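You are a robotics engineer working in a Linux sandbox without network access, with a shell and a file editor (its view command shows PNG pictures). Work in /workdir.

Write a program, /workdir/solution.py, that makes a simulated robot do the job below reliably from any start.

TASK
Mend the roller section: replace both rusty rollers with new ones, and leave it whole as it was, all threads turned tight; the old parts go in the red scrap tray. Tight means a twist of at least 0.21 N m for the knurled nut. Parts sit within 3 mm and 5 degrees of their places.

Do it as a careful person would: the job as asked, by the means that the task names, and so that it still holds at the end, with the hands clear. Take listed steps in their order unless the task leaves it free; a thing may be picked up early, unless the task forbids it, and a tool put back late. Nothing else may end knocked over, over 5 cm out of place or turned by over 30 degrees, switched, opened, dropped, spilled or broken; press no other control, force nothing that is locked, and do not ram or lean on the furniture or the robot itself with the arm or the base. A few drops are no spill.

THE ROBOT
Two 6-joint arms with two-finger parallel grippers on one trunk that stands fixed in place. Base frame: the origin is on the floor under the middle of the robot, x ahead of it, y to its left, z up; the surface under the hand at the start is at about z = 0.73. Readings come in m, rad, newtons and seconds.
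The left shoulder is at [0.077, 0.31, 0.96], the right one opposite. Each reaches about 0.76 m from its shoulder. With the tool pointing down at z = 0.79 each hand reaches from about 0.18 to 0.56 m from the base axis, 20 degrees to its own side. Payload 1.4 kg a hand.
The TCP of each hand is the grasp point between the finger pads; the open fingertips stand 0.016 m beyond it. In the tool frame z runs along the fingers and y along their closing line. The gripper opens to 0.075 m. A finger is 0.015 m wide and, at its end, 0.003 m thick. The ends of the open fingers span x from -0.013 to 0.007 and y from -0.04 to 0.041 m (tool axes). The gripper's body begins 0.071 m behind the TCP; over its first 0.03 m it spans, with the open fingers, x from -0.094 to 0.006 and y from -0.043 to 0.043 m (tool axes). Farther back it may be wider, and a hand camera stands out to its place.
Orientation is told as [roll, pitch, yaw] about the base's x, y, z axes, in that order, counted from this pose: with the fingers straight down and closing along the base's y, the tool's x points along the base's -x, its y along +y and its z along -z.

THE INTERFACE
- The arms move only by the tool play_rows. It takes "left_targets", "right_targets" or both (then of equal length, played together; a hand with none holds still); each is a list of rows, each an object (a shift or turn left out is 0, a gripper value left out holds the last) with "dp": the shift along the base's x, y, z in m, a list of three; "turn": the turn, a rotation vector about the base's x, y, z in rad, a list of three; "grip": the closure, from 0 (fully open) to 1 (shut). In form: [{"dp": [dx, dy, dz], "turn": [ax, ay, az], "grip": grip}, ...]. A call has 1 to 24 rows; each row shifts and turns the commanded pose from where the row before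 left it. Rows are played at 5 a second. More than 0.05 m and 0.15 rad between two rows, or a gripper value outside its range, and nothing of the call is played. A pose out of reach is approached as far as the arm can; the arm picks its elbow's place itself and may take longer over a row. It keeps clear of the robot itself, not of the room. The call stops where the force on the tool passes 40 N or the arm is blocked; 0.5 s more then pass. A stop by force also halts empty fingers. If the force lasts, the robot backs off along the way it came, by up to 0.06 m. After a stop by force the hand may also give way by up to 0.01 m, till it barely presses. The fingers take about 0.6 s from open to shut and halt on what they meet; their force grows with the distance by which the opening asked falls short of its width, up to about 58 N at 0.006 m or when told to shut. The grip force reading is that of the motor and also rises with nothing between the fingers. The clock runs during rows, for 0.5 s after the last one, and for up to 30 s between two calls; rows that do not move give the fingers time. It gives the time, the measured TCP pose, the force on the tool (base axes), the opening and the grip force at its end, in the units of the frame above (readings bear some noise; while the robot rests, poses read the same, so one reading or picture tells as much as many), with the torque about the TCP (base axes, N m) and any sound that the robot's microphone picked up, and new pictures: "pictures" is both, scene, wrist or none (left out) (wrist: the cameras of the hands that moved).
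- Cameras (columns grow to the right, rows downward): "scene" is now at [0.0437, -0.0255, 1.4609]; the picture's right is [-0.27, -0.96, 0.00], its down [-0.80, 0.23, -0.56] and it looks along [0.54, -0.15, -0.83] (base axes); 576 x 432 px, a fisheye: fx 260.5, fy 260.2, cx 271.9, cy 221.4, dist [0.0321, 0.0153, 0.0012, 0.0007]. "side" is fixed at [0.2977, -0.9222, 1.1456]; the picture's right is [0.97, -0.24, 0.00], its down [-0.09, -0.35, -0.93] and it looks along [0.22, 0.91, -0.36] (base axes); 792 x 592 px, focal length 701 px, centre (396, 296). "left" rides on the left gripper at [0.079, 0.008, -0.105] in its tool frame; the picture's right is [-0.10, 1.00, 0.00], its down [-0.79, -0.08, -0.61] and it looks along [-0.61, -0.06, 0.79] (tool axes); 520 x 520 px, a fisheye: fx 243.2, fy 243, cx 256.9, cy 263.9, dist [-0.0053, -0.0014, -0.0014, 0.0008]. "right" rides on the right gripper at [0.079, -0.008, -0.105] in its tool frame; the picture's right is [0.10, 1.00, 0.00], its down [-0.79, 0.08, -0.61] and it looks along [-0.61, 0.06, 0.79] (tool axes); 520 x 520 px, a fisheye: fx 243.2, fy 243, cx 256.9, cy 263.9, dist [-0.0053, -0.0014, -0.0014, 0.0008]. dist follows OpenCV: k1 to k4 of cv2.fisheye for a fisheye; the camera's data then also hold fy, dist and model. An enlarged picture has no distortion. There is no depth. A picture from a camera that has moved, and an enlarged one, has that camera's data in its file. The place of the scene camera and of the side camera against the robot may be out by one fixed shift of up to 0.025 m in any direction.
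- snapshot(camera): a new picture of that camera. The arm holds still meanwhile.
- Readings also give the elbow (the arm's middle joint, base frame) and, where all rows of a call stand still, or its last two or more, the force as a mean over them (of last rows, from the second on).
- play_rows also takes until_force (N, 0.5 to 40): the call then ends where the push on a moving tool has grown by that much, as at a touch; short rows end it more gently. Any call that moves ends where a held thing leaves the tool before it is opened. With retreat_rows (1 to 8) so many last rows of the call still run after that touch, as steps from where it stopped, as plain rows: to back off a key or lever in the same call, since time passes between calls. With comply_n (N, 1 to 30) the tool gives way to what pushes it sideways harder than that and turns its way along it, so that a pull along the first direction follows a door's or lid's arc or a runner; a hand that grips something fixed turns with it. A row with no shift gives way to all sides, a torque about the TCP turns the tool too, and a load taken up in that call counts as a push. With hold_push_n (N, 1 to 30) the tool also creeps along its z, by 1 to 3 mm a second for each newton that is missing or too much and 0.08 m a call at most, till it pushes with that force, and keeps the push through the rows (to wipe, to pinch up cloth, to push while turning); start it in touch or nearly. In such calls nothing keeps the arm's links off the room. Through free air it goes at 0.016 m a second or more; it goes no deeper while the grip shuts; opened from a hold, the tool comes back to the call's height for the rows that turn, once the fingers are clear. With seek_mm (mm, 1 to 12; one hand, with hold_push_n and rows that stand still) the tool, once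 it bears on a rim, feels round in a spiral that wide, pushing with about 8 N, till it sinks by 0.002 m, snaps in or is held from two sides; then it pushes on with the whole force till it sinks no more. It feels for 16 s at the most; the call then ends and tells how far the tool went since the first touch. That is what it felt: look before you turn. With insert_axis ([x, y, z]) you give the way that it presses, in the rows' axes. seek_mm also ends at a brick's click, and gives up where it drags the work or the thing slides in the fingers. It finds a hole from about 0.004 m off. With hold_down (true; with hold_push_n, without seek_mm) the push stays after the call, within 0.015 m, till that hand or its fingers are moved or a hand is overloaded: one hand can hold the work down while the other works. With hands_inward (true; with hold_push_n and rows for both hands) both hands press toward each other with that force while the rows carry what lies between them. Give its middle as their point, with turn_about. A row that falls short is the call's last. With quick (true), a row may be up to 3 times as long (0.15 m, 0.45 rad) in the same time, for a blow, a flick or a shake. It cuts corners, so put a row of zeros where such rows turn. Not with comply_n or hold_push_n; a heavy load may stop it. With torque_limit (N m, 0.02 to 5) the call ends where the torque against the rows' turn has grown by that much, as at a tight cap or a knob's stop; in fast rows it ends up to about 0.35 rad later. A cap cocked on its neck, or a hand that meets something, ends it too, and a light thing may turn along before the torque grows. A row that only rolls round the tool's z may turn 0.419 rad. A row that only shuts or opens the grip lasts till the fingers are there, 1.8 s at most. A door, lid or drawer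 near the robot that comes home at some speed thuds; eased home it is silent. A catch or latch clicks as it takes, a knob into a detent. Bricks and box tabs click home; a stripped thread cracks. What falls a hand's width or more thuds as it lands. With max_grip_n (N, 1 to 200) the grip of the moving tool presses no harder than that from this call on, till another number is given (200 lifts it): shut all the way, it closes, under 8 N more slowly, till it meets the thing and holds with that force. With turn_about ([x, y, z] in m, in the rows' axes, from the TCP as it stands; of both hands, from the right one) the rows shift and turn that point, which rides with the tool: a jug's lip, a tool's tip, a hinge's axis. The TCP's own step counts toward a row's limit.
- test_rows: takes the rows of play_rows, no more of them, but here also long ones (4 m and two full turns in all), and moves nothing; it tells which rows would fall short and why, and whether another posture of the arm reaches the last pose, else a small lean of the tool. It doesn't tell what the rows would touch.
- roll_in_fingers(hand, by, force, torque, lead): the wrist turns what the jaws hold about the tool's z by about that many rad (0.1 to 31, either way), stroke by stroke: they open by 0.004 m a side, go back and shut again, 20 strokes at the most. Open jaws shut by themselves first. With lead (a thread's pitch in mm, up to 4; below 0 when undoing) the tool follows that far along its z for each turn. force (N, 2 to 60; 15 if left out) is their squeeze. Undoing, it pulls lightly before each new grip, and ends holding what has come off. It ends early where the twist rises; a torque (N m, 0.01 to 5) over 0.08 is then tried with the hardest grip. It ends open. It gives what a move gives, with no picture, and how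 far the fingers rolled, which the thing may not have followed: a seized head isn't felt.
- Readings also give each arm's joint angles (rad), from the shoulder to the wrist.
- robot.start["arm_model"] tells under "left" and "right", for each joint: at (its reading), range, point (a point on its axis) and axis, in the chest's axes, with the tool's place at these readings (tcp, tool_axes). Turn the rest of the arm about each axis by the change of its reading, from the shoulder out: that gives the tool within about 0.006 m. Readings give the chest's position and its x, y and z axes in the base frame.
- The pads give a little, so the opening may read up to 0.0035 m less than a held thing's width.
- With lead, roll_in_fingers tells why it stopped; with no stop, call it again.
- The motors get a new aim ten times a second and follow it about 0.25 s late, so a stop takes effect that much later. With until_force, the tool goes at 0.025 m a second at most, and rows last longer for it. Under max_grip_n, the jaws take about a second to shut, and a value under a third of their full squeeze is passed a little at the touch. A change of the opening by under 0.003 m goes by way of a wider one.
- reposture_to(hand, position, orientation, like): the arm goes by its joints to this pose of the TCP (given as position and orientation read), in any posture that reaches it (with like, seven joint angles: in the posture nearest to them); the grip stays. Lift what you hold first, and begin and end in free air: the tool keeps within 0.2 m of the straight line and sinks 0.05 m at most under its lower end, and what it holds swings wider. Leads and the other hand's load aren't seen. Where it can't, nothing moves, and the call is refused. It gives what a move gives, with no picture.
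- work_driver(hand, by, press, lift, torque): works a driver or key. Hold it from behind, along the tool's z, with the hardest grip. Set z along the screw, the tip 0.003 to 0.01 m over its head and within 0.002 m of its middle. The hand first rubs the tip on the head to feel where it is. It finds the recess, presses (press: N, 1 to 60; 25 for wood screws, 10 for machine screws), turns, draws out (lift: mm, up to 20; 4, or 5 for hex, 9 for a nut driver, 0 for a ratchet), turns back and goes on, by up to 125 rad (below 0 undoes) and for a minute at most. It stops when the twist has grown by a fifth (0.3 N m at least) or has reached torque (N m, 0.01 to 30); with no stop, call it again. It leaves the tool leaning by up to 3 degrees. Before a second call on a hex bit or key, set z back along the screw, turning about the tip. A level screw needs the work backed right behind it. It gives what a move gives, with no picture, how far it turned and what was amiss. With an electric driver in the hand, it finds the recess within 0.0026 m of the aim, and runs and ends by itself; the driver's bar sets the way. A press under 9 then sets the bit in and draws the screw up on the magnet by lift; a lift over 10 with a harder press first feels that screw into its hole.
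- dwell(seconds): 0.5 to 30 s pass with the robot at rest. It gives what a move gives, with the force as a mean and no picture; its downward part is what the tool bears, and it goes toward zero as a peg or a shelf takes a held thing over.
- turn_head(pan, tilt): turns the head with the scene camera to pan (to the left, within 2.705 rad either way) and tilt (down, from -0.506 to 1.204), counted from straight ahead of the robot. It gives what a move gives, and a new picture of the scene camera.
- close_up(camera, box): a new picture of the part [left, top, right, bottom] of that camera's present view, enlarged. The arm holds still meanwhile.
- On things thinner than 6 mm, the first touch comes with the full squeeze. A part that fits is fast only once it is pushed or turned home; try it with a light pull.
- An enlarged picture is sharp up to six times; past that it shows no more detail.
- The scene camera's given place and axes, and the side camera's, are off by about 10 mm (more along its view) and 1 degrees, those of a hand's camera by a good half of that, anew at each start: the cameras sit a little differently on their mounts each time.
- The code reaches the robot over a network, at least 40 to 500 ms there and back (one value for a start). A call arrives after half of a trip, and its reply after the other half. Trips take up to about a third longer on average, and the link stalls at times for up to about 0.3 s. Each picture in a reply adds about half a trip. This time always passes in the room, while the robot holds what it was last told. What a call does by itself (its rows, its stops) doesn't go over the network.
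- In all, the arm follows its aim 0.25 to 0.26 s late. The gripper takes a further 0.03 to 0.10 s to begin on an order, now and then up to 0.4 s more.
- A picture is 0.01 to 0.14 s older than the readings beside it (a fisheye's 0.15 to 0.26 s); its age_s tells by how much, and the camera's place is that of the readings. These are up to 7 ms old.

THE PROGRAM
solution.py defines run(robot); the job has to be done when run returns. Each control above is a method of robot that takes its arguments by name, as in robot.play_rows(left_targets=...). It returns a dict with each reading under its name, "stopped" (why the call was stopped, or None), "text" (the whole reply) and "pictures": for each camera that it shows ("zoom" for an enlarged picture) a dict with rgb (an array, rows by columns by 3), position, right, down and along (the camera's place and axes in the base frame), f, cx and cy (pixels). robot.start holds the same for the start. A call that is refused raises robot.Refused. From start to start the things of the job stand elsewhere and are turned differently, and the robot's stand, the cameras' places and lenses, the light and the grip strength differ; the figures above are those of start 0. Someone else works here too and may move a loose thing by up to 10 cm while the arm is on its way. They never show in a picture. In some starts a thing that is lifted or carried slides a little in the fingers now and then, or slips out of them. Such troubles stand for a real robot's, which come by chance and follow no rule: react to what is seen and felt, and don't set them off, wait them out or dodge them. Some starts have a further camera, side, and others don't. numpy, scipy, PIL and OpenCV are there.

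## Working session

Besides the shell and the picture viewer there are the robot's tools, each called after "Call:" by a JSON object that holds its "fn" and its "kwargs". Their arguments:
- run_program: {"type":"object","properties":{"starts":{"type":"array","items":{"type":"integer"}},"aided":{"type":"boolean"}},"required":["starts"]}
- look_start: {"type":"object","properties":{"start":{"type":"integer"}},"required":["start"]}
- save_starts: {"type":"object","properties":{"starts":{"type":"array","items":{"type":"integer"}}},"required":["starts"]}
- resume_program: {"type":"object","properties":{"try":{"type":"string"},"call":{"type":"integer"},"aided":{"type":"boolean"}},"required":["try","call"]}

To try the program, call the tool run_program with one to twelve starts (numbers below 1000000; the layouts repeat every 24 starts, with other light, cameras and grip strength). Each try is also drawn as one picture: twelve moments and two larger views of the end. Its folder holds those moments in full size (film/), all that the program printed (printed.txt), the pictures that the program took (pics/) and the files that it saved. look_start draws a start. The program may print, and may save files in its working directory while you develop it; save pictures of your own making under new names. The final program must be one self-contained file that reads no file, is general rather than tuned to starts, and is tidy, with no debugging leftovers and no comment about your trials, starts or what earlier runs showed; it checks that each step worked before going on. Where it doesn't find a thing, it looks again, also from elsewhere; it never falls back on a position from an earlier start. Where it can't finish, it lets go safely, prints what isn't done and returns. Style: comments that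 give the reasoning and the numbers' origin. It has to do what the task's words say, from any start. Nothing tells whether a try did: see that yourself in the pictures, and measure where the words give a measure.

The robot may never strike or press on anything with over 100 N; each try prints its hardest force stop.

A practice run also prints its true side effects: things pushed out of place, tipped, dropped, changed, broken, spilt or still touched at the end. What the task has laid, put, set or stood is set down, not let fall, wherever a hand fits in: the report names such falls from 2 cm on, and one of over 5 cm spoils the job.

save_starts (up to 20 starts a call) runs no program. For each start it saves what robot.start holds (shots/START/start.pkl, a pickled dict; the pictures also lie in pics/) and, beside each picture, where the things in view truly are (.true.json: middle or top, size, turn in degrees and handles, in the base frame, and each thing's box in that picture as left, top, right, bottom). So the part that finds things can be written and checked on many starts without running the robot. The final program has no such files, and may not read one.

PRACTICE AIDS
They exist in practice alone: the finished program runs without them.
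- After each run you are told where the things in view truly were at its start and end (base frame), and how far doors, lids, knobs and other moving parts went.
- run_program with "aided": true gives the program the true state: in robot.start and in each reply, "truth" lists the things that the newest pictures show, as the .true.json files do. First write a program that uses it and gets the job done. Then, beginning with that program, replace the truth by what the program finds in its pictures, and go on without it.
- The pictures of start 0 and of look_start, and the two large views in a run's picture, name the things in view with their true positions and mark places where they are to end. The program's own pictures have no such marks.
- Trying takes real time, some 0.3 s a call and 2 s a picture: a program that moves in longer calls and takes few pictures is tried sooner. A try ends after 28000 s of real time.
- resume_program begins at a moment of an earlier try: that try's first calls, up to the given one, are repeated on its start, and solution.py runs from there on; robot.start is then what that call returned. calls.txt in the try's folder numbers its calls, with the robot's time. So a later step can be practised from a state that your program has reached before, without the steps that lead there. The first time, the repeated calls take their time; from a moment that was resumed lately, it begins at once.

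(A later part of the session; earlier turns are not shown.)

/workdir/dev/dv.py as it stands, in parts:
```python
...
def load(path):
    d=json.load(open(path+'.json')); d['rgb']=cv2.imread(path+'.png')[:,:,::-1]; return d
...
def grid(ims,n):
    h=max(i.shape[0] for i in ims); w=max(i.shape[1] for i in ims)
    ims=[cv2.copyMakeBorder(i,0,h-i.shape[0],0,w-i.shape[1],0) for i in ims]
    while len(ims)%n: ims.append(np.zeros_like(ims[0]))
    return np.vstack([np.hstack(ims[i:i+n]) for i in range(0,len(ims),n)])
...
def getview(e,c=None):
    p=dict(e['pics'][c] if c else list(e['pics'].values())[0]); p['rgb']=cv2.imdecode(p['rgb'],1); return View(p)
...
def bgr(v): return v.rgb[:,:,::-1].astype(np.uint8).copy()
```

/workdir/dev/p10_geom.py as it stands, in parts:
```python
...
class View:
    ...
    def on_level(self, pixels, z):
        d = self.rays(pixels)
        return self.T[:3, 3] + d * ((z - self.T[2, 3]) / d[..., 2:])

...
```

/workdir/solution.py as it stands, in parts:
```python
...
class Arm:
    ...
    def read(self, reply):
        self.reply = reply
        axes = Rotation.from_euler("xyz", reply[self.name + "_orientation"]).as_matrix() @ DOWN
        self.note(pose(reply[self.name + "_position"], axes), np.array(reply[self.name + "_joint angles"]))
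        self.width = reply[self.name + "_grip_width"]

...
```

Call:
{"fn": "run_program", "kwargs": {"starts": [4,5,6,7,10,13,14,16,18,19,20,21], "aided": true}}

```text
start 4: the program ran to its end; ended at 17 s after 10 calls; force stops 0; side effects: none; picture: runs/009_start4/film.png
truly, at the start (base frame, m): steel roller middle [0.436, 0.271, 0.75], turned -73.0 degrees; steel roller middle [0.545, -0.105, 0.774], turned -90.0 degrees; steel roller middle [0.417, 0.061, 0.75], turned 93.0 degrees; steel roller middle [0.545, -0.245, 0.774], turned -90.0 degrees; guide bar middle [0.452, -0.14, 0.789], turned -90.0 degrees; guide bar middle [0.638, -0.14, 0.789], turned -90.0 degrees; knurled nut middle [0.452, -0.14, 0.808], turned -90.0 degrees; knurled nut middle [0.638, -0.14, 0.808], turned -90.0 degrees; rusty roller middle [0.545, -0.035, 0.774], turned -90.0 degrees; rusty roller middle [0.545, -0.175, 0.774], turned -90.0 degrees; red scrap tray top [0.515, -0.475, 0.733], turned -90.0 degrees; roller cradle middle [0.515, 0.18, 0.74], turned -90.0 degrees; scrap tray middle [0.515, -0.475, 0.752], turned -90.0 degrees
truly, at the end (base frame, m): steel roller middle [0.436, 0.271, 0.75], turned -73.0 degrees; steel roller middle [0.545, -0.105, 0.774], turned -90.0 degrees; steel roller middle [0.417, 0.061, 0.75], turned 93.0 degrees; steel roller middle [0.545, -0.245, 0.774], turned -90.0 degrees; guide bar middle [0.452, -0.14, 0.789], turned -90.0 degrees; guide bar middle [0.638, -0.14, 0.789], turned -90.0 degrees; knurled nut middle [0.452, -0.14, 0.808], turned -90.0 degrees; knurled nut middle [0.638, -0.14, 0.808], turned -90.0 degrees; rusty roller middle [0.545, -0.035, 0.774], turned -90.0 degrees; rusty roller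 middle [0.545, -0.175, 0.774], turned -90.0 degrees; red scrap tray top [0.515, -0.475, 0.733], turned -90.0 degrees

start 5: the program ran to its end; ended at 18 s after 10 calls; force stops 0; side effects: none; picture: runs/009_start5/film.png
truly, at the start (base frame, m): steel roller middle [0.435, 0.297, 0.75], turned 58.0 degrees; steel roller middle [0.495, -0.155, 0.774], turned -90.0 degrees; steel roller middle [0.503, 0.066, 0.758], turned -62.0 degrees; steel roller middle [0.495, -0.295, 0.774], turned -90.0 degrees; guide bar middle [0.402, -0.19, 0.789], turned -90.0 degrees; guide bar middle [0.588, -0.19, 0.789], turned -90.0 degrees; knurled nut middle [0.402, -0.19, 0.808], turned -90.0 degrees; knurled nut middle [0.588, -0.19, 0.808], turned -90.0 degrees; rusty roller middle [0.495, -0.085, 0.774], turned -90.0 degrees; rusty roller middle [0.495, -0.225, 0.774], turned -90.0 degrees; red scrap tray top [0.465, -0.525, 0.733], turned -90.0 degrees; roller cradle middle [0.486, 0.098, 0.74], turned -62.0 degrees; scrap tray middle [0.465, -0.525, 0.752], turned -90.0 degrees
truly, at the end (base frame, m): steel roller middle [0.435, 0.297, 0.75], turned 58.0 degrees; steel roller middle [0.495, -0.155, 0.774], turned -90.0 degrees; steel roller middle [0.503, 0.066, 0.758], turned -62.0 degrees; steel roller middle [0.495, -0.295, 0.774], turned -90.0 degrees; guide bar middle [0.402, -0.19, 0.789], turned -90.0 degrees; guide bar middle [0.588, -0.19, 0.789], turned -90.0 degrees; knurled nut middle [0.402, -0.19, 0.808], turned -90.0 degrees; knurled nut middle [0.588, -0.19, 0.808], turned -90.0 degrees; rusty roller middle [0.495, -0.085, 0.774], turned -90.0 degrees; rusty roller middle [0.495, -0.225, 0.774], turned -90.0 degrees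; red scrap tray top [0.465, -0.525, 0.733], turned -90.0 degrees; brown mailer right front ear middle [0.313, 0.835, 0.731], turned to -0.0 degrees (shut 90.0, open 0.0); spare reflector middle [0.445, 0.635, 0.739], turned 10.0 degrees; brown mailer right inner wall middle [0.41, 0.761, 0.731], turned to 0.0 degrees (shut 90.0, open 0.0)
truly, parts that move: brown mailer right inner wall turns from 90 (shut) to 0 (open) degrees: 0 at the start, 0 to 0 on the way, 0 at the end; brown mailer right front ear turns from 90 (shut) to 0 (open) degrees: -0 at the start, -0 to -0 on the way, -0 at the end

start 6: the program ran to its end; ended at 13 s after 9 calls; force stops 0; side effects: none; picture: runs/009_start6/film.png
truly, at the start (base frame, m): steel roller middle [0.471, 0.108, 0.75], turned 105.0 degrees; steel roller middle [0.445, -0.055, 0.774], turned -90.0 degrees; steel roller middle [0.548, 0.201, 0.758], turned -88.0 degrees; steel roller middle [0.445, -0.195, 0.774], turned -90.0 degrees; guide bar middle [0.352, -0.09, 0.789], turned -90.0 degrees; guide bar middle [0.538, -0.09, 0.789], turned -90.0 degrees; knurled nut middle [0.352, -0.09, 0.808], turned -90.0 degrees; knurled nut middle [0.538, -0.09, 0.808], turned -90.0 degrees; rusty roller middle [0.445, 0.015, 0.774], turned -90.0 degrees; rusty roller middle [0.445, -0.125, 0.774], turned -90.0 degrees; red scrap tray top [0.415, -0.425, 0.733], turned -90.0 degrees; scrap tray middle [0.415, -0.425, 0.752], turned -90.0 degrees; spare reflector middle [0.395, 0.735, 0.739], turned 10.0 degrees; roller cradle middle [0.547, 0.237, 0.74], turned -88.0 degrees
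truly, at the end (base frame, m): steel roller middle [0.471, 0.108, 0.75], turned 105.0 degrees; steel roller middle [0.445, -0.055, 0.774], turned -90.0 degrees; steel roller middle [0.548, 0.201, 0.758], turned -88.0 degrees; steel roller middle [0.445, -0.195, 0.774], turned -90.0 degrees; guide bar middle [0.352, -0.09, 0.789], turned -90.0 degrees; guide bar middle [0.538, -0.09, 0.789], turned -90.0 degrees; knurled nut middle [0.352, -0.09, 0.808], turned -90.0 degrees; knurled nut middle [0.538, -0.09, 0.808], turned -90.0 degrees; rusty roller middle [0.445, 0.015, 0.774], turned -90.0 degrees; rusty roller middle [0.445, -0.125, 0.774], turned -90.0 degrees; red scrap tray top [0.415, -0.425, 0.733], turned -90.0 degrees; spare reflector middle [0.395, 0.735, 0.739], turned 10.0 degrees; brown mailer right inner wall middle [0.36, 0.861, 0.731], turned to 0.0 degrees (shut 90.0, open 0.0)
truly, parts that move: brown mailer right inner wall turns from 90 (shut) to 0 (open) degrees: 0 at the start, 0 to 0 on the way, 0 at the end

start 7: the program ran to its end; ended at 17 s after 9 calls; force stops 0; side effects: none; picture: runs/009_start7/film.png
truly, at the start (base frame, m): steel roller middle [0.462, 0.329, 0.758], turned -102.0 degrees; steel roller middle [0.395, -0.005, 0.774], turned -90.0 degrees; steel roller middle [0.347, 0.182, 0.75], turned 81.0 degrees; steel roller middle [0.395, -0.145, 0.774], turned -90.0 degrees; guide bar middle [0.302, -0.04, 0.789], turned -90.0 degrees; guide bar middle [0.488, -0.04, 0.789], turned -90.0 degrees; knurled nut middle [0.302, -0.04, 0.808], turned -90.0 degrees; knurled nut middle [0.488, -0.04, 0.808], turned -90.0 degrees; rusty roller middle [0.395, 0.065, 0.774], turned -90.0 degrees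; rusty roller middle [0.395, -0.075, 0.774], turned -90.0 degrees; red scrap tray top [0.365, -0.375, 0.733], turned -90.0 degrees; roller cradle middle [0.455, 0.294, 0.74], turned -102.0 degrees; scrap tray middle [0.365, -0.375, 0.752], turned -90.0 degrees; leaflet middle [0.666, -0.105, 0.863], turned -78.0 degrees
truly, at the end (base frame, m): steel roller middle [0.462, 0.329, 0.758], turned -102.0 degrees; steel roller middle [0.395, -0.005, 0.774], turned -90.0 degrees; steel roller middle [0.347, 0.182, 0.75], turned 81.0 degrees; steel roller middle [0.395, -0.145, 0.774], turned -90.0 degrees; guide bar middle [0.302, -0.04, 0.789], turned -90.0 degrees; guide bar middle [0.488, -0.04, 0.789], turned -90.0 degrees; knurled nut middle [0.302, -0.04, 0.808], turned -90.0 degrees; knurled nut middle [0.488, -0.04, 0.808], turned -90.0 degrees; rusty roller middle [0.395, 0.065, 0.774], turned -90.0 degrees; rusty roller middle [0.395, -0.075, 0.774], turned -90.0 degrees; red scrap tray top [0.365, -0.375, 0.733], turned -90.0 degrees; spare reflector middle [0.345, 0.785, 0.739], turned 10.0 degrees; divider middle [0.385, -0.805, 0.786], turned -90.0 degrees

start 10: the program ran to its end; ended at 17 s after 10 calls; force stops 0; side effects: none; picture: runs/009_start10/film.png
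truly, at the start (base frame, m): steel roller middle [0.455, 0.591, 0.75], turned -139.0 degrees; steel roller middle [0.424, 0.417, 0.774], turned -45.0 degrees; steel roller middle [0.266, 0.354, 0.75], turned -127.0 degrees; steel roller middle [0.523, 0.318, 0.774], turned -45.0 degrees; guide bar middle [0.383, 0.327, 0.789], turned -45.0 degrees; guide bar middle [0.515, 0.458, 0.789], turned -45.0 degrees; knurled nut middle [0.383, 0.327, 0.808], turned -45.0 degrees; knurled nut middle [0.515, 0.458, 0.808], turned -45.0 degrees; rusty roller middle [0.375, 0.467, 0.774], turned -45.0 degrees; rusty roller middle [0.474, 0.368, 0.774], turned -45.0 degrees; red scrap tray top [0.665, 0.134, 0.733], turned -45.0 degrees; roller cradle middle [0.202, 0.598, 0.74], turned -45.0 degrees; leaflet middle [0.685, 0.598, 0.863], turned -39.0 degrees
truly, at the end (base frame, m): steel roller middle [0.455, 0.591, 0.75], turned -139.0 degrees; steel roller middle [0.424, 0.417, 0.774], turned -45.0 degrees; steel roller middle [0.266, 0.354, 0.75], turned -127.0 degrees; steel roller middle [0.523, 0.318, 0.774], turned -45.0 degrees; guide bar middle [0.383, 0.327, 0.789], turned -45.0 degrees; guide bar middle [0.515, 0.458, 0.789], turned -45.0 degrees; knurled nut middle [0.383, 0.327, 0.808], turned -45.0 degrees; knurled nut middle [0.515, 0.458, 0.808], turned -45.0 degrees; rusty roller middle [0.375, 0.467, 0.774], turned -45.0 degrees; rusty roller middle [0.474, 0.368, 0.774], turned -45.0 degrees; red scrap tray top [0.665, 0.134, 0.733], turned -45.0 degrees; roller cradle middle [0.202, 0.598, 0.74], turned -45.0 degrees

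start 13: the program ran to its end; ended at 18 s after 9 calls; force stops 0; side effects: none; picture: runs/009_start13/film.png
truly, at the start (base frame, m): steel roller middle [0.284, 0.077, 0.75], turned -7.0 degrees; steel roller middle [0.445, -0.005, 0.774], turned -90.0 degrees; steel roller middle [0.367, 0.287, 0.758], turned -98.0 degrees; steel roller middle [0.445, -0.145, 0.774], turned -90.0 degrees; guide bar middle [0.352, -0.04, 0.789], turned -90.0 degrees; guide bar middle [0.538, -0.04, 0.789], turned -90.0 degrees; knurled nut middle [0.352, -0.04, 0.808], turned -90.0 degrees; knurled nut middle [0.538, -0.04, 0.808], turned -90.0 degrees; rusty roller middle [0.445, 0.065, 0.774], turned -90.0 degrees; rusty roller middle [0.445, -0.075, 0.774], turned -90.0 degrees; red scrap tray top [0.415, -0.375, 0.733], turned -90.0 degrees; roller cradle middle [0.372, 0.323, 0.74], turned -98.0 degrees; scrap tray middle [0.415, -0.375, 0.752], turned -90.0 degrees; leaflet middle [0.673, 0.026, 0.863], turned -92.0 degrees
truly, at the end (base frame, m): steel roller middle [0.284, 0.077, 0.75], turned -7.0 degrees; steel roller middle [0.445, -0.005, 0.774], turned -90.0 degrees; steel roller middle [0.367, 0.287, 0.758], turned -98.0 degrees; steel roller middle [0.445, -0.145, 0.774], turned -90.0 degrees; guide bar middle [0.352, -0.04, 0.789], turned -90.0 degrees; guide bar middle [0.538, -0.04, 0.789], turned -90.0 degrees; knurled nut middle [0.352, -0.04, 0.808], turned -90.0 degrees; knurled nut middle [0.538, -0.04, 0.808], turned -90.0 degrees; rusty roller middle [0.445, 0.065, 0.774], turned -90.0 degrees; rusty roller middle [0.445, -0.075, 0.774], turned -90.0 degrees; red scrap tray top [0.415, -0.375, 0.733], turned -90.0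 degrees; spare reflector middle [0.395, 0.785, 0.739], turned 10.0 degrees; roller cradle middle [0.372, 0.323, 0.74], turned -98.0 degrees

start 14: the program ran to its end; ended at 13 s after 9 calls; force stops 0; side effects: none; picture: runs/009_start14/film.png
truly, at the start (base frame, m): steel roller middle [0.307, 0.309, 0.758], turned -72.0 degrees; steel roller middle [0.395, -0.055, 0.774], turned -90.0 degrees; steel roller middle [0.3, 0.119, 0.75], turned -101.0 degrees; steel roller middle [0.395, -0.195, 0.774], turned -90.0 degrees; guide bar middle [0.302, -0.09, 0.789], turned -90.0 degrees; guide bar middle [0.488, -0.09, 0.789], turned -90.0 degrees; knurled nut middle [0.302, -0.09, 0.808], turned -90.0 degrees; knurled nut middle [0.488, -0.09, 0.808], turned -90.0 degrees; rusty roller middle [0.395, 0.015, 0.774], turned -90.0 degrees; rusty roller middle [0.395, -0.125, 0.774], turned -90.0 degrees; red scrap tray top [0.365, -0.425, 0.733], turned -90.0 degrees; roller cradle middle [0.318, 0.274, 0.74], turned -72.0 degrees; scrap tray middle [0.365, -0.425, 0.752], turned -90.0 degrees; leaflet middle [0.697, -0.215, 0.863], turned -90.0 degrees
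truly, at the end (base frame, m): steel roller middle [0.307, 0.309, 0.758], turned -72.0 degrees; steel roller middle [0.395, -0.055, 0.774], turned -90.0 degrees; steel roller middle [0.3, 0.119, 0.75], turned -101.0 degrees; steel roller middle [0.395, -0.195, 0.774], turned -90.0 degrees; guide bar middle [0.302, -0.09, 0.789], turned -90.0 degrees; guide bar middle [0.488, -0.09, 0.789], turned -90.0 degrees; knurled nut middle [0.302, -0.09, 0.808], turned -90.0 degrees; knurled nut middle [0.488, -0.09, 0.808], turned -90.0 degrees; rusty roller middle [0.395, 0.015, 0.774], turned -90.0 degrees; rusty roller middle [0.395, -0.125, 0.774], turned -90.0 degrees; red scrap tray top [0.365, -0.425, 0.733], turned -90.0 degrees; spare reflector middle [0.345, 0.735, 0.739], turned 10.0 degrees; brown mailer right inner wall middle [0.31, 0.861, 0.731], turned to 0.0 degrees (shut 90.0, open 0.0); divider middle [0.385, -0.855, 0.786], turned -90.0 degrees; brown mailer right wall top middle [0.31, 0.895, 0.731], turned to 0.0 degrees (shut 90.0, open 0.0)
truly, parts that move: brown mailer right inner wall turns from 90 (shut) to 0 (open) degrees: 0 at the start, 0 to 0 on the way, 0 at the end; brown mailer right wall top turns from 90 (shut) to 0 (open) degrees: 0 at the start, 0 to 0 on the way, 0 at the end

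start 16: the program ran to its end; ended at 13 s after 9 calls; force stops 0; side effects: none; picture: runs/009_start16/film.png
truly, at the start (base frame, m): steel roller middle [0.418, 0.34, 0.758], turned -101.0 degrees; steel roller middle [0.495, -0.005, 0.774], turned -90.0 degrees; steel roller middle [0.427, 0.265, 0.758], turned -102.0 degrees; steel roller middle [0.495, -0.145, 0.774], turned -90.0 degrees; guide bar middle [0.402, -0.04, 0.789], turned -90.0 degrees; guide bar middle [0.588, -0.04, 0.789], turned -90.0 degrees; knurled nut middle [0.402, -0.04, 0.808], turned -90.0 degrees; knurled nut middle [0.588, -0.04, 0.808], turned -90.0 degrees; rusty roller middle [0.495, 0.065, 0.774], turned -90.0 degrees; rusty roller middle [0.495, -0.075, 0.774], turned -90.0 degrees; red scrap tray top [0.465, -0.375, 0.733], turned -90.0 degrees; roller cradle middle [0.411, 0.304, 0.74], turned -101.0 degrees; scrap tray middle [0.465, -0.375, 0.752], turned -90.0 degrees
truly, at the end (base frame, m): steel roller middle [0.418, 0.34, 0.758], turned -101.0 degrees; steel roller middle [0.495, -0.005, 0.774], turned -90.0 degrees; steel roller middle [0.427, 0.265, 0.758], turned -102.0 degrees; steel roller middle [0.495, -0.145, 0.774], turned -90.0 degrees; guide bar middle [0.402, -0.04, 0.789], turned -90.0 degrees; guide bar middle [0.588, -0.04, 0.789], turned -90.0 degrees; knurled nut middle [0.402, -0.04, 0.808], turned -90.0 degrees; knurled nut middle [0.588, -0.04, 0.808], turned -90.0 degrees; rusty roller middle [0.495, 0.065, 0.774], turned -90.0 degrees; rusty roller middle [0.495, -0.075, 0.774], turned -90.0 degrees; red scrap tray top [0.465, -0.375, 0.733], turned -90.0 degrees

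start 18: the program ran to its end; ended at 15 s after 9 calls; force stops 0; side effects: none; picture: runs/009_start18/film.png
truly, at the start (base frame, m): steel roller middle [0.311, 0.271, 0.75], turned 12.0 degrees; steel roller middle [0.495, -0.005, 0.774], turned -90.0 degrees; steel roller middle [0.616, 0.199, 0.752], turned -105.0 degrees; steel roller middle [0.495, -0.145, 0.774], turned -90.0 degrees; guide bar middle [0.402, -0.04, 0.789], turned -90.0 degrees; guide bar middle [0.588, -0.04, 0.789], turned -90.0 degrees; knurled nut middle [0.402, -0.04, 0.808], turned -90.0 degrees; knurled nut middle [0.588, -0.04, 0.808], turned -90.0 degrees; rusty roller middle [0.495, 0.065, 0.774], turned -90.0 degrees; rusty roller middle [0.495, -0.075, 0.774], turned -90.0 degrees; red scrap tray top [0.465, -0.375, 0.733], turned -90.0 degrees; roller cradle middle [0.471, 0.296, 0.74], turned -95.0 degrees; scrap tray middle [0.465, -0.375, 0.752], turned -90.0 degrees
truly, at the end (base frame, m): steel roller middle [0.311, 0.271, 0.75], turned 12.0 degrees; steel roller middle [0.495, -0.005, 0.774], turned -90.0 degrees; steel roller middle [0.616, 0.199, 0.752], turned -105.0 degrees; steel roller middle [0.495, -0.145, 0.774], turned -90.0 degrees; guide bar middle [0.402, -0.04, 0.789], turned -90.0 degrees; guide bar middle [0.588, -0.04, 0.789], turned -90.0 degrees; knurled nut middle [0.402, -0.04, 0.808], turned -90.0 degrees; knurled nut middle [0.588, -0.04, 0.808], turned -90.0 degrees; rusty roller middle [0.495, 0.065, 0.774], turned -90.0 degrees; rusty roller middle [0.495, -0.075, 0.774], turned -90.0 degrees; red scrap tray top [0.465, -0.375, 0.733], turned -90.0 degrees

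start 19: the program ran to its end; ended at 16 s after 10 calls; force stops 0; side effects: none; picture: runs/009_start19/film.png
truly, at the start (base frame, m): steel roller middle [0.445, 0.23, 0.758], turned -68.0 degrees; steel roller middle [0.395, -0.105, 0.774], turned -90.0 degrees; steel roller middle [0.481, 0.105, 0.75], turned -69.0 degrees; steel roller middle [0.395, -0.245, 0.774], turned -90.0 degrees; guide bar middle [0.302, -0.14, 0.789], turned -90.0 degrees; guide bar middle [0.488, -0.14, 0.789], turned -90.0 degrees; knurled nut middle [0.302, -0.14, 0.808], turned -90.0 degrees; knurled nut middle [0.488, -0.14, 0.808], turned -90.0 degrees; rusty roller middle [0.395, -0.035, 0.774], turned -90.0 degrees; rusty roller middle [0.395, -0.175, 0.774], turned -90.0 degrees; red scrap tray top [0.365, -0.475, 0.733], turned -90.0 degrees; roller cradle middle [0.459, 0.196, 0.74], turned -68.0 degrees; scrap tray middle [0.365, -0.475, 0.752], turned -90.0 degrees; leaflet middle [0.723, -0.129, 0.863], turned -93.0 degrees
truly, at the end (base frame, m): steel roller middle [0.445, 0.23, 0.758], turned -68.0 degrees; steel roller middle [0.395, -0.105, 0.774], turned -90.0 degrees; steel roller middle [0.481, 0.105, 0.75], turned -69.0 degrees; steel roller middle [0.395, -0.245, 0.774], turned -90.0 degrees; guide bar middle [0.302, -0.14, 0.789], turned -90.0 degrees; guide bar middle [0.488, -0.14, 0.789], turned -90.0 degrees; knurled nut middle [0.302, -0.14, 0.808], turned -90.0 degrees; knurled nut middle [0.488, -0.14, 0.808], turned -90.0 degrees; rusty roller middle [0.395, -0.035, 0.774], turned -90.0 degrees; rusty roller middle [0.395, -0.175, 0.774], turned -90.0 degrees; red scrap tray top [0.365, -0.475, 0.733], turned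 -90.0 degrees; spare reflector middle [0.345, 0.685, 0.739], turned 10.0 degrees; brown mailer right inner wall middle [0.31, 0.811, 0.731], turned to 0.0 degrees (shut 90.0, open 0.0); brown mailer right front ear middle [0.213, 0.885, 0.731], turned to -0.0 degrees (shut 90.0, open 0.0); brown mailer right wall top middle [0.31, 0.845, 0.731], turned to 0.0 degrees (shut 90.0, open 0.0); scrap tray middle [0.365, -0.475, 0.752], turned -90.0 degrees
truly, parts that move: brown mailer right inner wall turns from 90 (shut) to 0 (open) degrees: 0 at the start, 0 to 0 on the way, 0 at the end; brown mailer right front ear turns from 90 (shut) to 0 (open) degrees: -0 at the start, -0 to -0 on the way, -0 at the end; brown mailer right wall top turns from 90 (shut) to 0 (open) degrees: 0 at the start, 0 to 0 on the way, 0 at the end

start 20: the program ran to its end; ended at 17 s after 10 calls; force stops 0; side effects: none; picture: runs/009_start20/film.png
truly, at the start (base frame, m): steel roller middle [0.619, 0.174, 0.755], turned -75.0 degrees; steel roller middle [0.445, -0.105, 0.774], turned -90.0 degrees; steel roller middle [0.279, 0.002, 0.75], turned -173.0 degrees; steel roller middle [0.445, -0.245, 0.774], turned -90.0 degrees; guide bar middle [0.352, -0.14, 0.789], turned -90.0 degrees; guide bar middle [0.538, -0.14, 0.789], turned -90.0 degrees; knurled nut middle [0.352, -0.14, 0.808], turned -90.0 degrees; knurled nut middle [0.538, -0.14, 0.808], turned -90.0 degrees; rusty roller middle [0.445, -0.035, 0.774], turned -90.0 degrees; rusty roller middle [0.445, -0.175, 0.774], turned -90.0 degrees; red scrap tray top [0.415, -0.475, 0.733], turned -90.0 degrees; roller cradle middle [0.497, 0.169, 0.74], turned -68.0 degrees; scrap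 tray middle [0.415, -0.475, 0.752], turned -90.0 degrees
truly, at the end (base frame, m): steel roller middle [0.619, 0.174, 0.755], turned -75.0 degrees; steel roller middle [0.445, -0.105, 0.774], turned -90.0 degrees; steel roller middle [0.279, 0.002, 0.75], turned -173.0 degrees; steel roller middle [0.445, -0.245, 0.774], turned -90.0 degrees; guide bar middle [0.352, -0.14, 0.789], turned -90.0 degrees; guide bar middle [0.538, -0.14, 0.789], turned -90.0 degrees; knurled nut middle [0.352, -0.14, 0.808], turned -90.0 degrees; knurled nut middle [0.538, -0.14, 0.808], turned -90.0 degrees; rusty roller middle [0.445, -0.035, 0.774], turned -90.0 degrees; rusty roller middle [0.445, -0.175, 0.774], turned -90.0 degrees; red scrap tray top [0.415, -0.475, 0.733], turned -90.0 degrees; spare reflector middle [0.395, 0.685, 0.739], turned 10.0 degrees; brown mailer right inner wall middle [0.36, 0.811, 0.731], turned to 0.0 degrees (shut 90.0, open 0.0); brown mailer right front ear middle [0.263, 0.885, 0.731], turned to -0.0 degrees (shut 90.0, open 0.0); brown mailer right wall top middle [0.36, 0.845, 0.731], turned to 0.0 degrees (shut 90.0, open 0.0)
truly, parts that move: brown mailer right inner wall turns from 90 (shut) to 0 (open) degrees: 0 at the start, 0 to 0 on the way, 0 at the end; brown mailer right front ear turns from 90 (shut) to 0 (open) degrees: -0 at the start, -0 to -0 on the way, -0 at the end; brown mailer right wall top turns from 90 (shut) to 0 (open) degrees: 0 at the start, 0 to 0 on the way, 0 at the end

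start 21: the program ran to its end; ended at 21 s after 10 calls; force stops 0; side effects: none; picture: runs/009_start21/film.png
truly, at the start (base frame, m): steel roller middle [0.237, 0.508, 0.758], turned -52.0 degrees; steel roller middle [0.495, 0.276, 0.774], turned -45.0 degrees; steel roller middle [0.473, 0.465, 0.75], turned -39.0 degrees; steel roller middle [0.594, 0.177, 0.774], turned -45.0 degrees; guide bar middle [0.454, 0.185, 0.789], turned -45.0 degrees; guide bar middle [0.585, 0.317, 0.789], turned -45.0 degrees; knurled nut middle [0.454, 0.185, 0.808], turned -45.0 degrees; knurled nut middle [0.585, 0.317, 0.808], turned -45.0 degrees; rusty roller middle [0.445, 0.325, 0.774], turned -45.0 degrees; rusty roller middle [0.544, 0.226, 0.774], turned -45.0 degrees; red scrap tray top [0.735, -0.007, 0.733], turned -45.0 degrees; roller cradle middle [0.259, 0.48, 0.74], turned -52.0 degrees
truly, at the end (base frame, m): steel roller middle [0.237, 0.508, 0.758], turned -52.0 degrees; steel roller middle [0.495, 0.276, 0.774], turned -45.0 degrees; steel roller middle [0.473, 0.465, 0.75], turned -39.0 degrees; steel roller middle [0.594, 0.177, 0.774], turned -45.0 degrees; guide bar middle [0.454, 0.185, 0.789], turned -45.0 degrees; guide bar middle [0.585, 0.317, 0.789], turned -45.0 degrees; knurled nut middle [0.454, 0.185, 0.808], turned -45.0 degrees; knurled nut middle [0.585, 0.317, 0.808], turned -45.0 degrees; rusty roller middle [0.445, 0.325, 0.774], turned -45.0 degrees; rusty roller middle [0.544, 0.226, 0.774], turned -45.0 degrees; red scrap tray top [0.735, -0.007, 0.733], turned -45.0 degrees; roller cradle middle [0.259, 0.48, 0.74], turned -52.0 degrees; spare reflector middle [-0.099, 0.799, 0.739], turned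 55.0 degrees
```

```bash
cd /workdir; for d in runs/009_*; do echo $d $(stat -c %y $d/solution.py | cut -c12-19) $(stat -c %y $d/log.pkl | cut -c12-19); done; cut -c1-260 runs/009_start4/out.txt; tail -2 runs/009_start5/out.txt;  tail -2 runs/009_start6/out.txt; cat > tmp/a.py <<'E'
exec(open('dev/dv.py').read())
ims=[]
for k in (4,21,20):
    L=pickle.load(open(f'runs/009_start{k}/log.pkl','rb'))['log']
    vs=[getview(e) for e in L if e['pics']]
    ims+=[bgr(vs[0]),bgr(vs[2]),bgr(vs[3])]
cv2.imwrite('tmp/g1.png',grid(ims,3))
E
python3 tmp/a.py
```

```text
runs/009_start10 17:10:07 17:10:30
runs/009_start13 17:10:10 17:10:33
runs/009_start14 17:09:35 17:09:58
runs/009_start16 17:10:40 17:10:56
runs/009_start18 17:10:40 17:10:56
runs/009_start19 17:10:41 17:10:58
runs/009_start20 17:10:09 17:10:32
runs/009_start21 17:09:34 17:10:06
runs/009_start4 17:09:36 17:10:01
runs/009_start5 17:10:08 17:10:30
runs/009_start6 17:10:42 17:10:57
runs/009_start7 17:09:35 17:10:01
[2] None [-1.31  0.29  1.33  1.52  1.59 -0.02] [ 4.95 -1.42  0.19 -0.33 -0.74  1.61]
[3] None [-1.31  0.3   1.34  1.52  1.57  0.01] [ 2.62 -0.92  3.91 -0.67 -0.36  0.23]
[8] repost [-0.37 -0.74 -1.01 -0.23  1.99  1.63] 13.5 time: 13.5
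left_position: [0.1341, 0.5909, 1.0209]
left_orientation: [0.015, -0.005, 1.286]
left_contact_force: [-0.5, 0.3, -0.9]
left_torque: [-0.02, -0.03, -0.03]
left_grip_width: 0.0752
left_gripper_force: 0.0
left_joint angles: [-1.309, 0.29, 0.0, 1.328, 1.518, 1.587, -0.023]
left_elbow: [0.0843
[9] [78.36 97.58 86.69 87.53 86.38 86.87] [-0.5, -0.1, 1.9] [-0.03, -0.05, 0.04]
[10] [ 83.67  35.79 -28.1  139.48 138.24  27.36] [-0.2, 0.3, -1.6] [0.07, 0.04, -0.05]
[9] [ 85.4  101.17  90.59  93.25  91.01  94.9 ] [-1.1, -0.3, 0.6] [0.0, -0.06, 0.03]
[10] [ 90.02  29.82 -16.59 151.41 157.84  28.35] [0.6, -0.4, -1.9] [0.03, 0.02, -0.05]
[8] [ 79.8  101.26  75.24  94.26  88.32  84.3 ] [-0.5, 0.0, 0.9] [-0.01, -0.01, 0.06]
[9] [ 84.92  31.49 -18.05 138.18 139.1   29.63] [-0.3, 0.0, -0.8] [0.02, 0.04, -0.03]
```

View /workdir/tmp/g1.png

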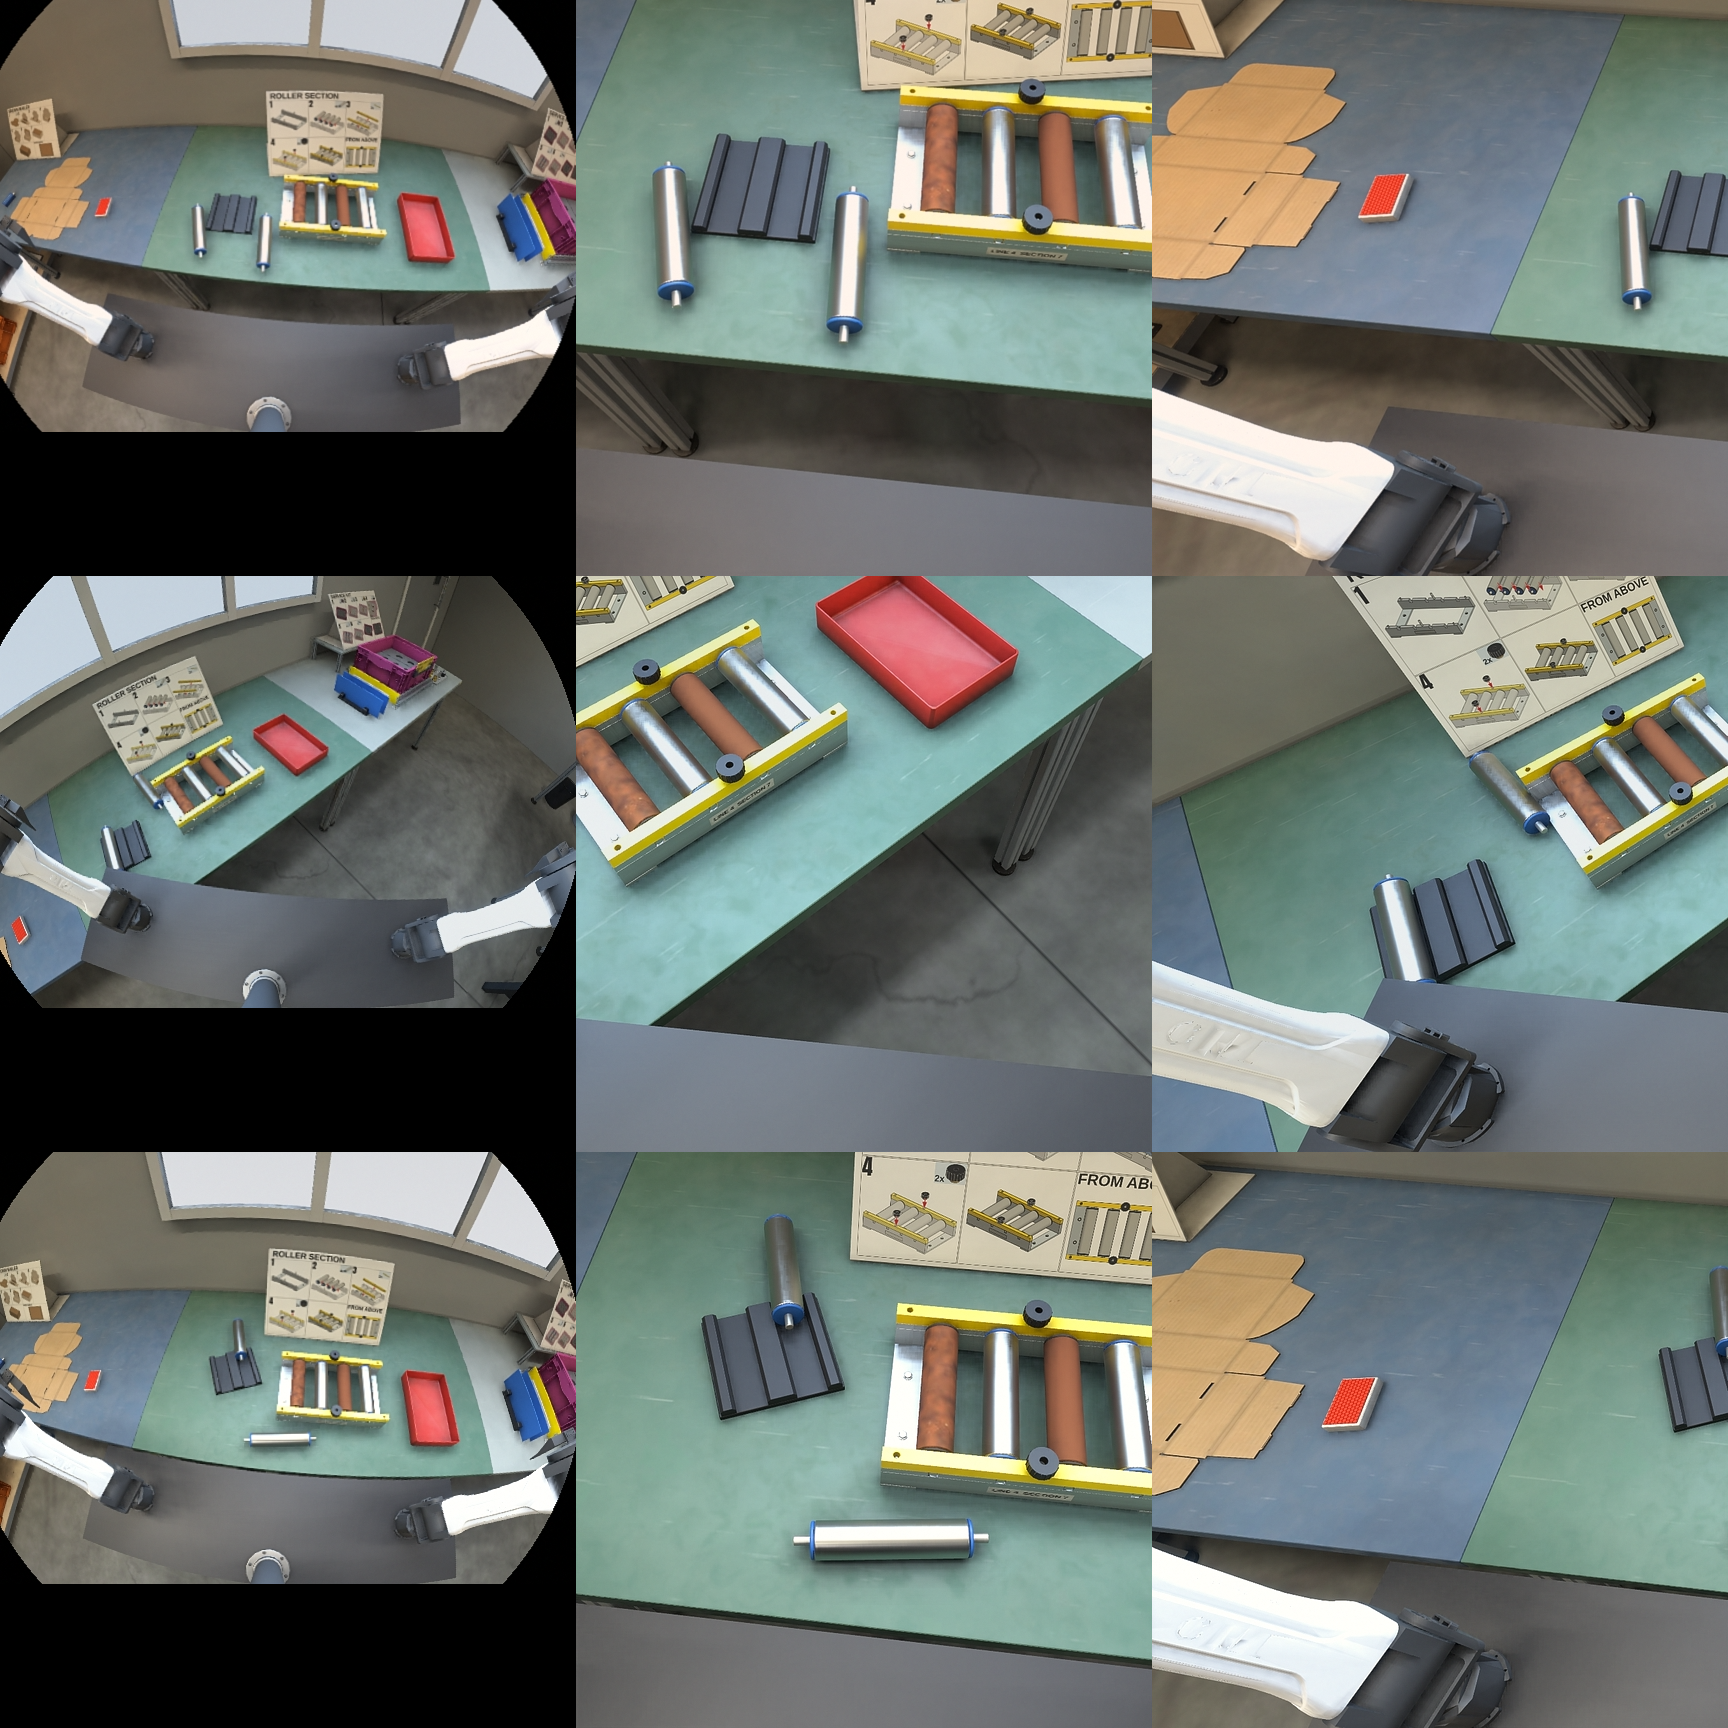

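```bash
cd /workdir; cat > tmp/a.py <<'E'
exec(open('dev/dv.py').read())
L=pickle.load(open(f'runs/009_start4/log.pkl','rb'))['log']
for e in L[-3:]:
    print(e['name'],[l for l in e['r']['text'].split('\n') if not l.startswith('left') and not l.startswith('truth') and not l.startswith('chest')][:14]); print(list(e['r'].keys()))
v=[getview(e) for e in L if e['pics']][0]
np.set_printoptions(precision=3)
print(v.on_level(np.array([(103,293),(83,387),(456,325),(460,424),(280,328)]),0.89))
print(v.on_level(np.array([(103,293),(83,387),(456,325),(460,424),(280,328)]),0.87))
E
python3 tmp/a.py | cut -c1-900
```

```text
reposture_to ['time: 13.5', 'right_position: [0.1367, -0.5885, 1.0165]', 'right_orientation: [-0.004, 0.012, -1.316]', 'right_contact_force: [-0.4, -0.4, 0.3]', 'right_torque: [0.0, -0.01, 0.01]', 'right_grip_width: 0.0749', 'right_gripper_force: 0.1', 'right_joint angles: [-1.311, 0.297, 0.0, 1.34, 1.517, 1.574, 0.005]', 'right_elbow: [0.0833, -0.3962, 1.2149]', 'head pan, tilt: [0.101, 0.998]']
['stopped', 'text', 'time', 'left_position', 'left_orientation', 'left_contact_force', 'left_torque', 'left_grip_width', 'left_gripper_force', 'left_joint angles', 'left_elbow', 'right_position', 'right_orientation', 'right_contact_force', 'right_torque', 'right_grip_width', 'right_gripper_force', 'right_joint angles', 'right_elbow', 'chest position', 'chest axes', 'head pan, tilt', 'truth']
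play_rows ['time: 14.5', 'right_position: [0.1376, -0.5854, 1.0149]', 'right_orientation: [-0.014, 0.028, -1.316]', 'right_contact_force: [-0.5, -0.1, 1.9]', 'right_torque: [-0.03, -0.05, 0.04]', 'right_grip_width: 0.0749', 'right_gripper_force: 0.1', 'right_joint angles: [-1.3, 0.298, 0.0, 1.347, 1.524, 1.583, 0.017]', 'right_elbow: [0.0855, -0.3961, 1.2087]', 'right hand out of reach, approached as far as the arm can: row 1 (row 1: joint 4 at its end (1 is at the shoulder); short by 0.009 m and 0.07 rad)', "right joints allow a turn about the tool's z of: [2.094, -2.094]", 'head pan, tilt: [0.101, 0.998]']
['stopped', 'text', 'time', 'left_position', 'left_orientation', 'left_contact_force', 'left_torque', 'left_grip_width', 'left_gripper_force', 'left_joint angles', 'left_elbow', 'right_position', 'right_orientation', 'right_contact_force', 'right_torque', 'right_grip_width', 'right_gripper_force', 'right_joint angles', 'right_elbow', 'right hand out of reach, approached as far as the arm can', "right joints allow a turn about the tool's z of", 'chest position', 'chest axes', 'head pan, tilt', 'truth']
play_rows ['time: 17.2', 'right_position: [0.1265, -0.6471, 1.0756]', 'right_orientation: [0.174, -0.428, -1.356]', 'right_contact_force: [-0.2, 0.3, -1.6]', 'right_mean force: [0.42, 0.59, -1.84]', 'right_torque: [0.07, 0.04, -0.05]', 'right_grip_width: 0.0749', 'right_gripper_force: 0.1', 'right_joint angles: [-1.471, 0.162, 0.0, 1.283, 1.29, 1.349, -0.108]', 'right_elbow: [0.0656, -0.3611, 1.2232]', "right joints allow a turn about the tool's z of: [2.269, -1.92]", 'head pan, tilt: [0.101, 0.998]']
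['stopped', 'text', 'time', 'left_position', 'left_orientation', 'left_contact_force', 'left_mean force', 'left_torque', 'left_grip_width', 'left_gripper_force', 'left_joint angles', 'left_elbow', 'right_position', 'right_orientation', 'right_contact_force', 'right_mean force', 'right_torque', 'right_grip_width', 'right_gripper_force', 'right_joint angles', 'right_elbow', "right joints allow a turn about the tool's z of", 'chest position', 'chest axes', 'head pan, tilt', 'truth']
[[ 0.153  0.449  0.89 ]
 [-0.083  0.432  0.89 ]
 [ 0.154 -0.434  0.89 ]
 [-0.082 -0.424  0.89 ]
 [ 0.141  0.001  0.89 ]]
[[ 0.157  0.465  0.87 ]
 [-0.088  0.447  0.87 ]
 [ 0.158 -0.449  0.87 ]
 [-0.087 -0.44   0.87 ]
 [ 0.145  0.001  0.87 ]]
```

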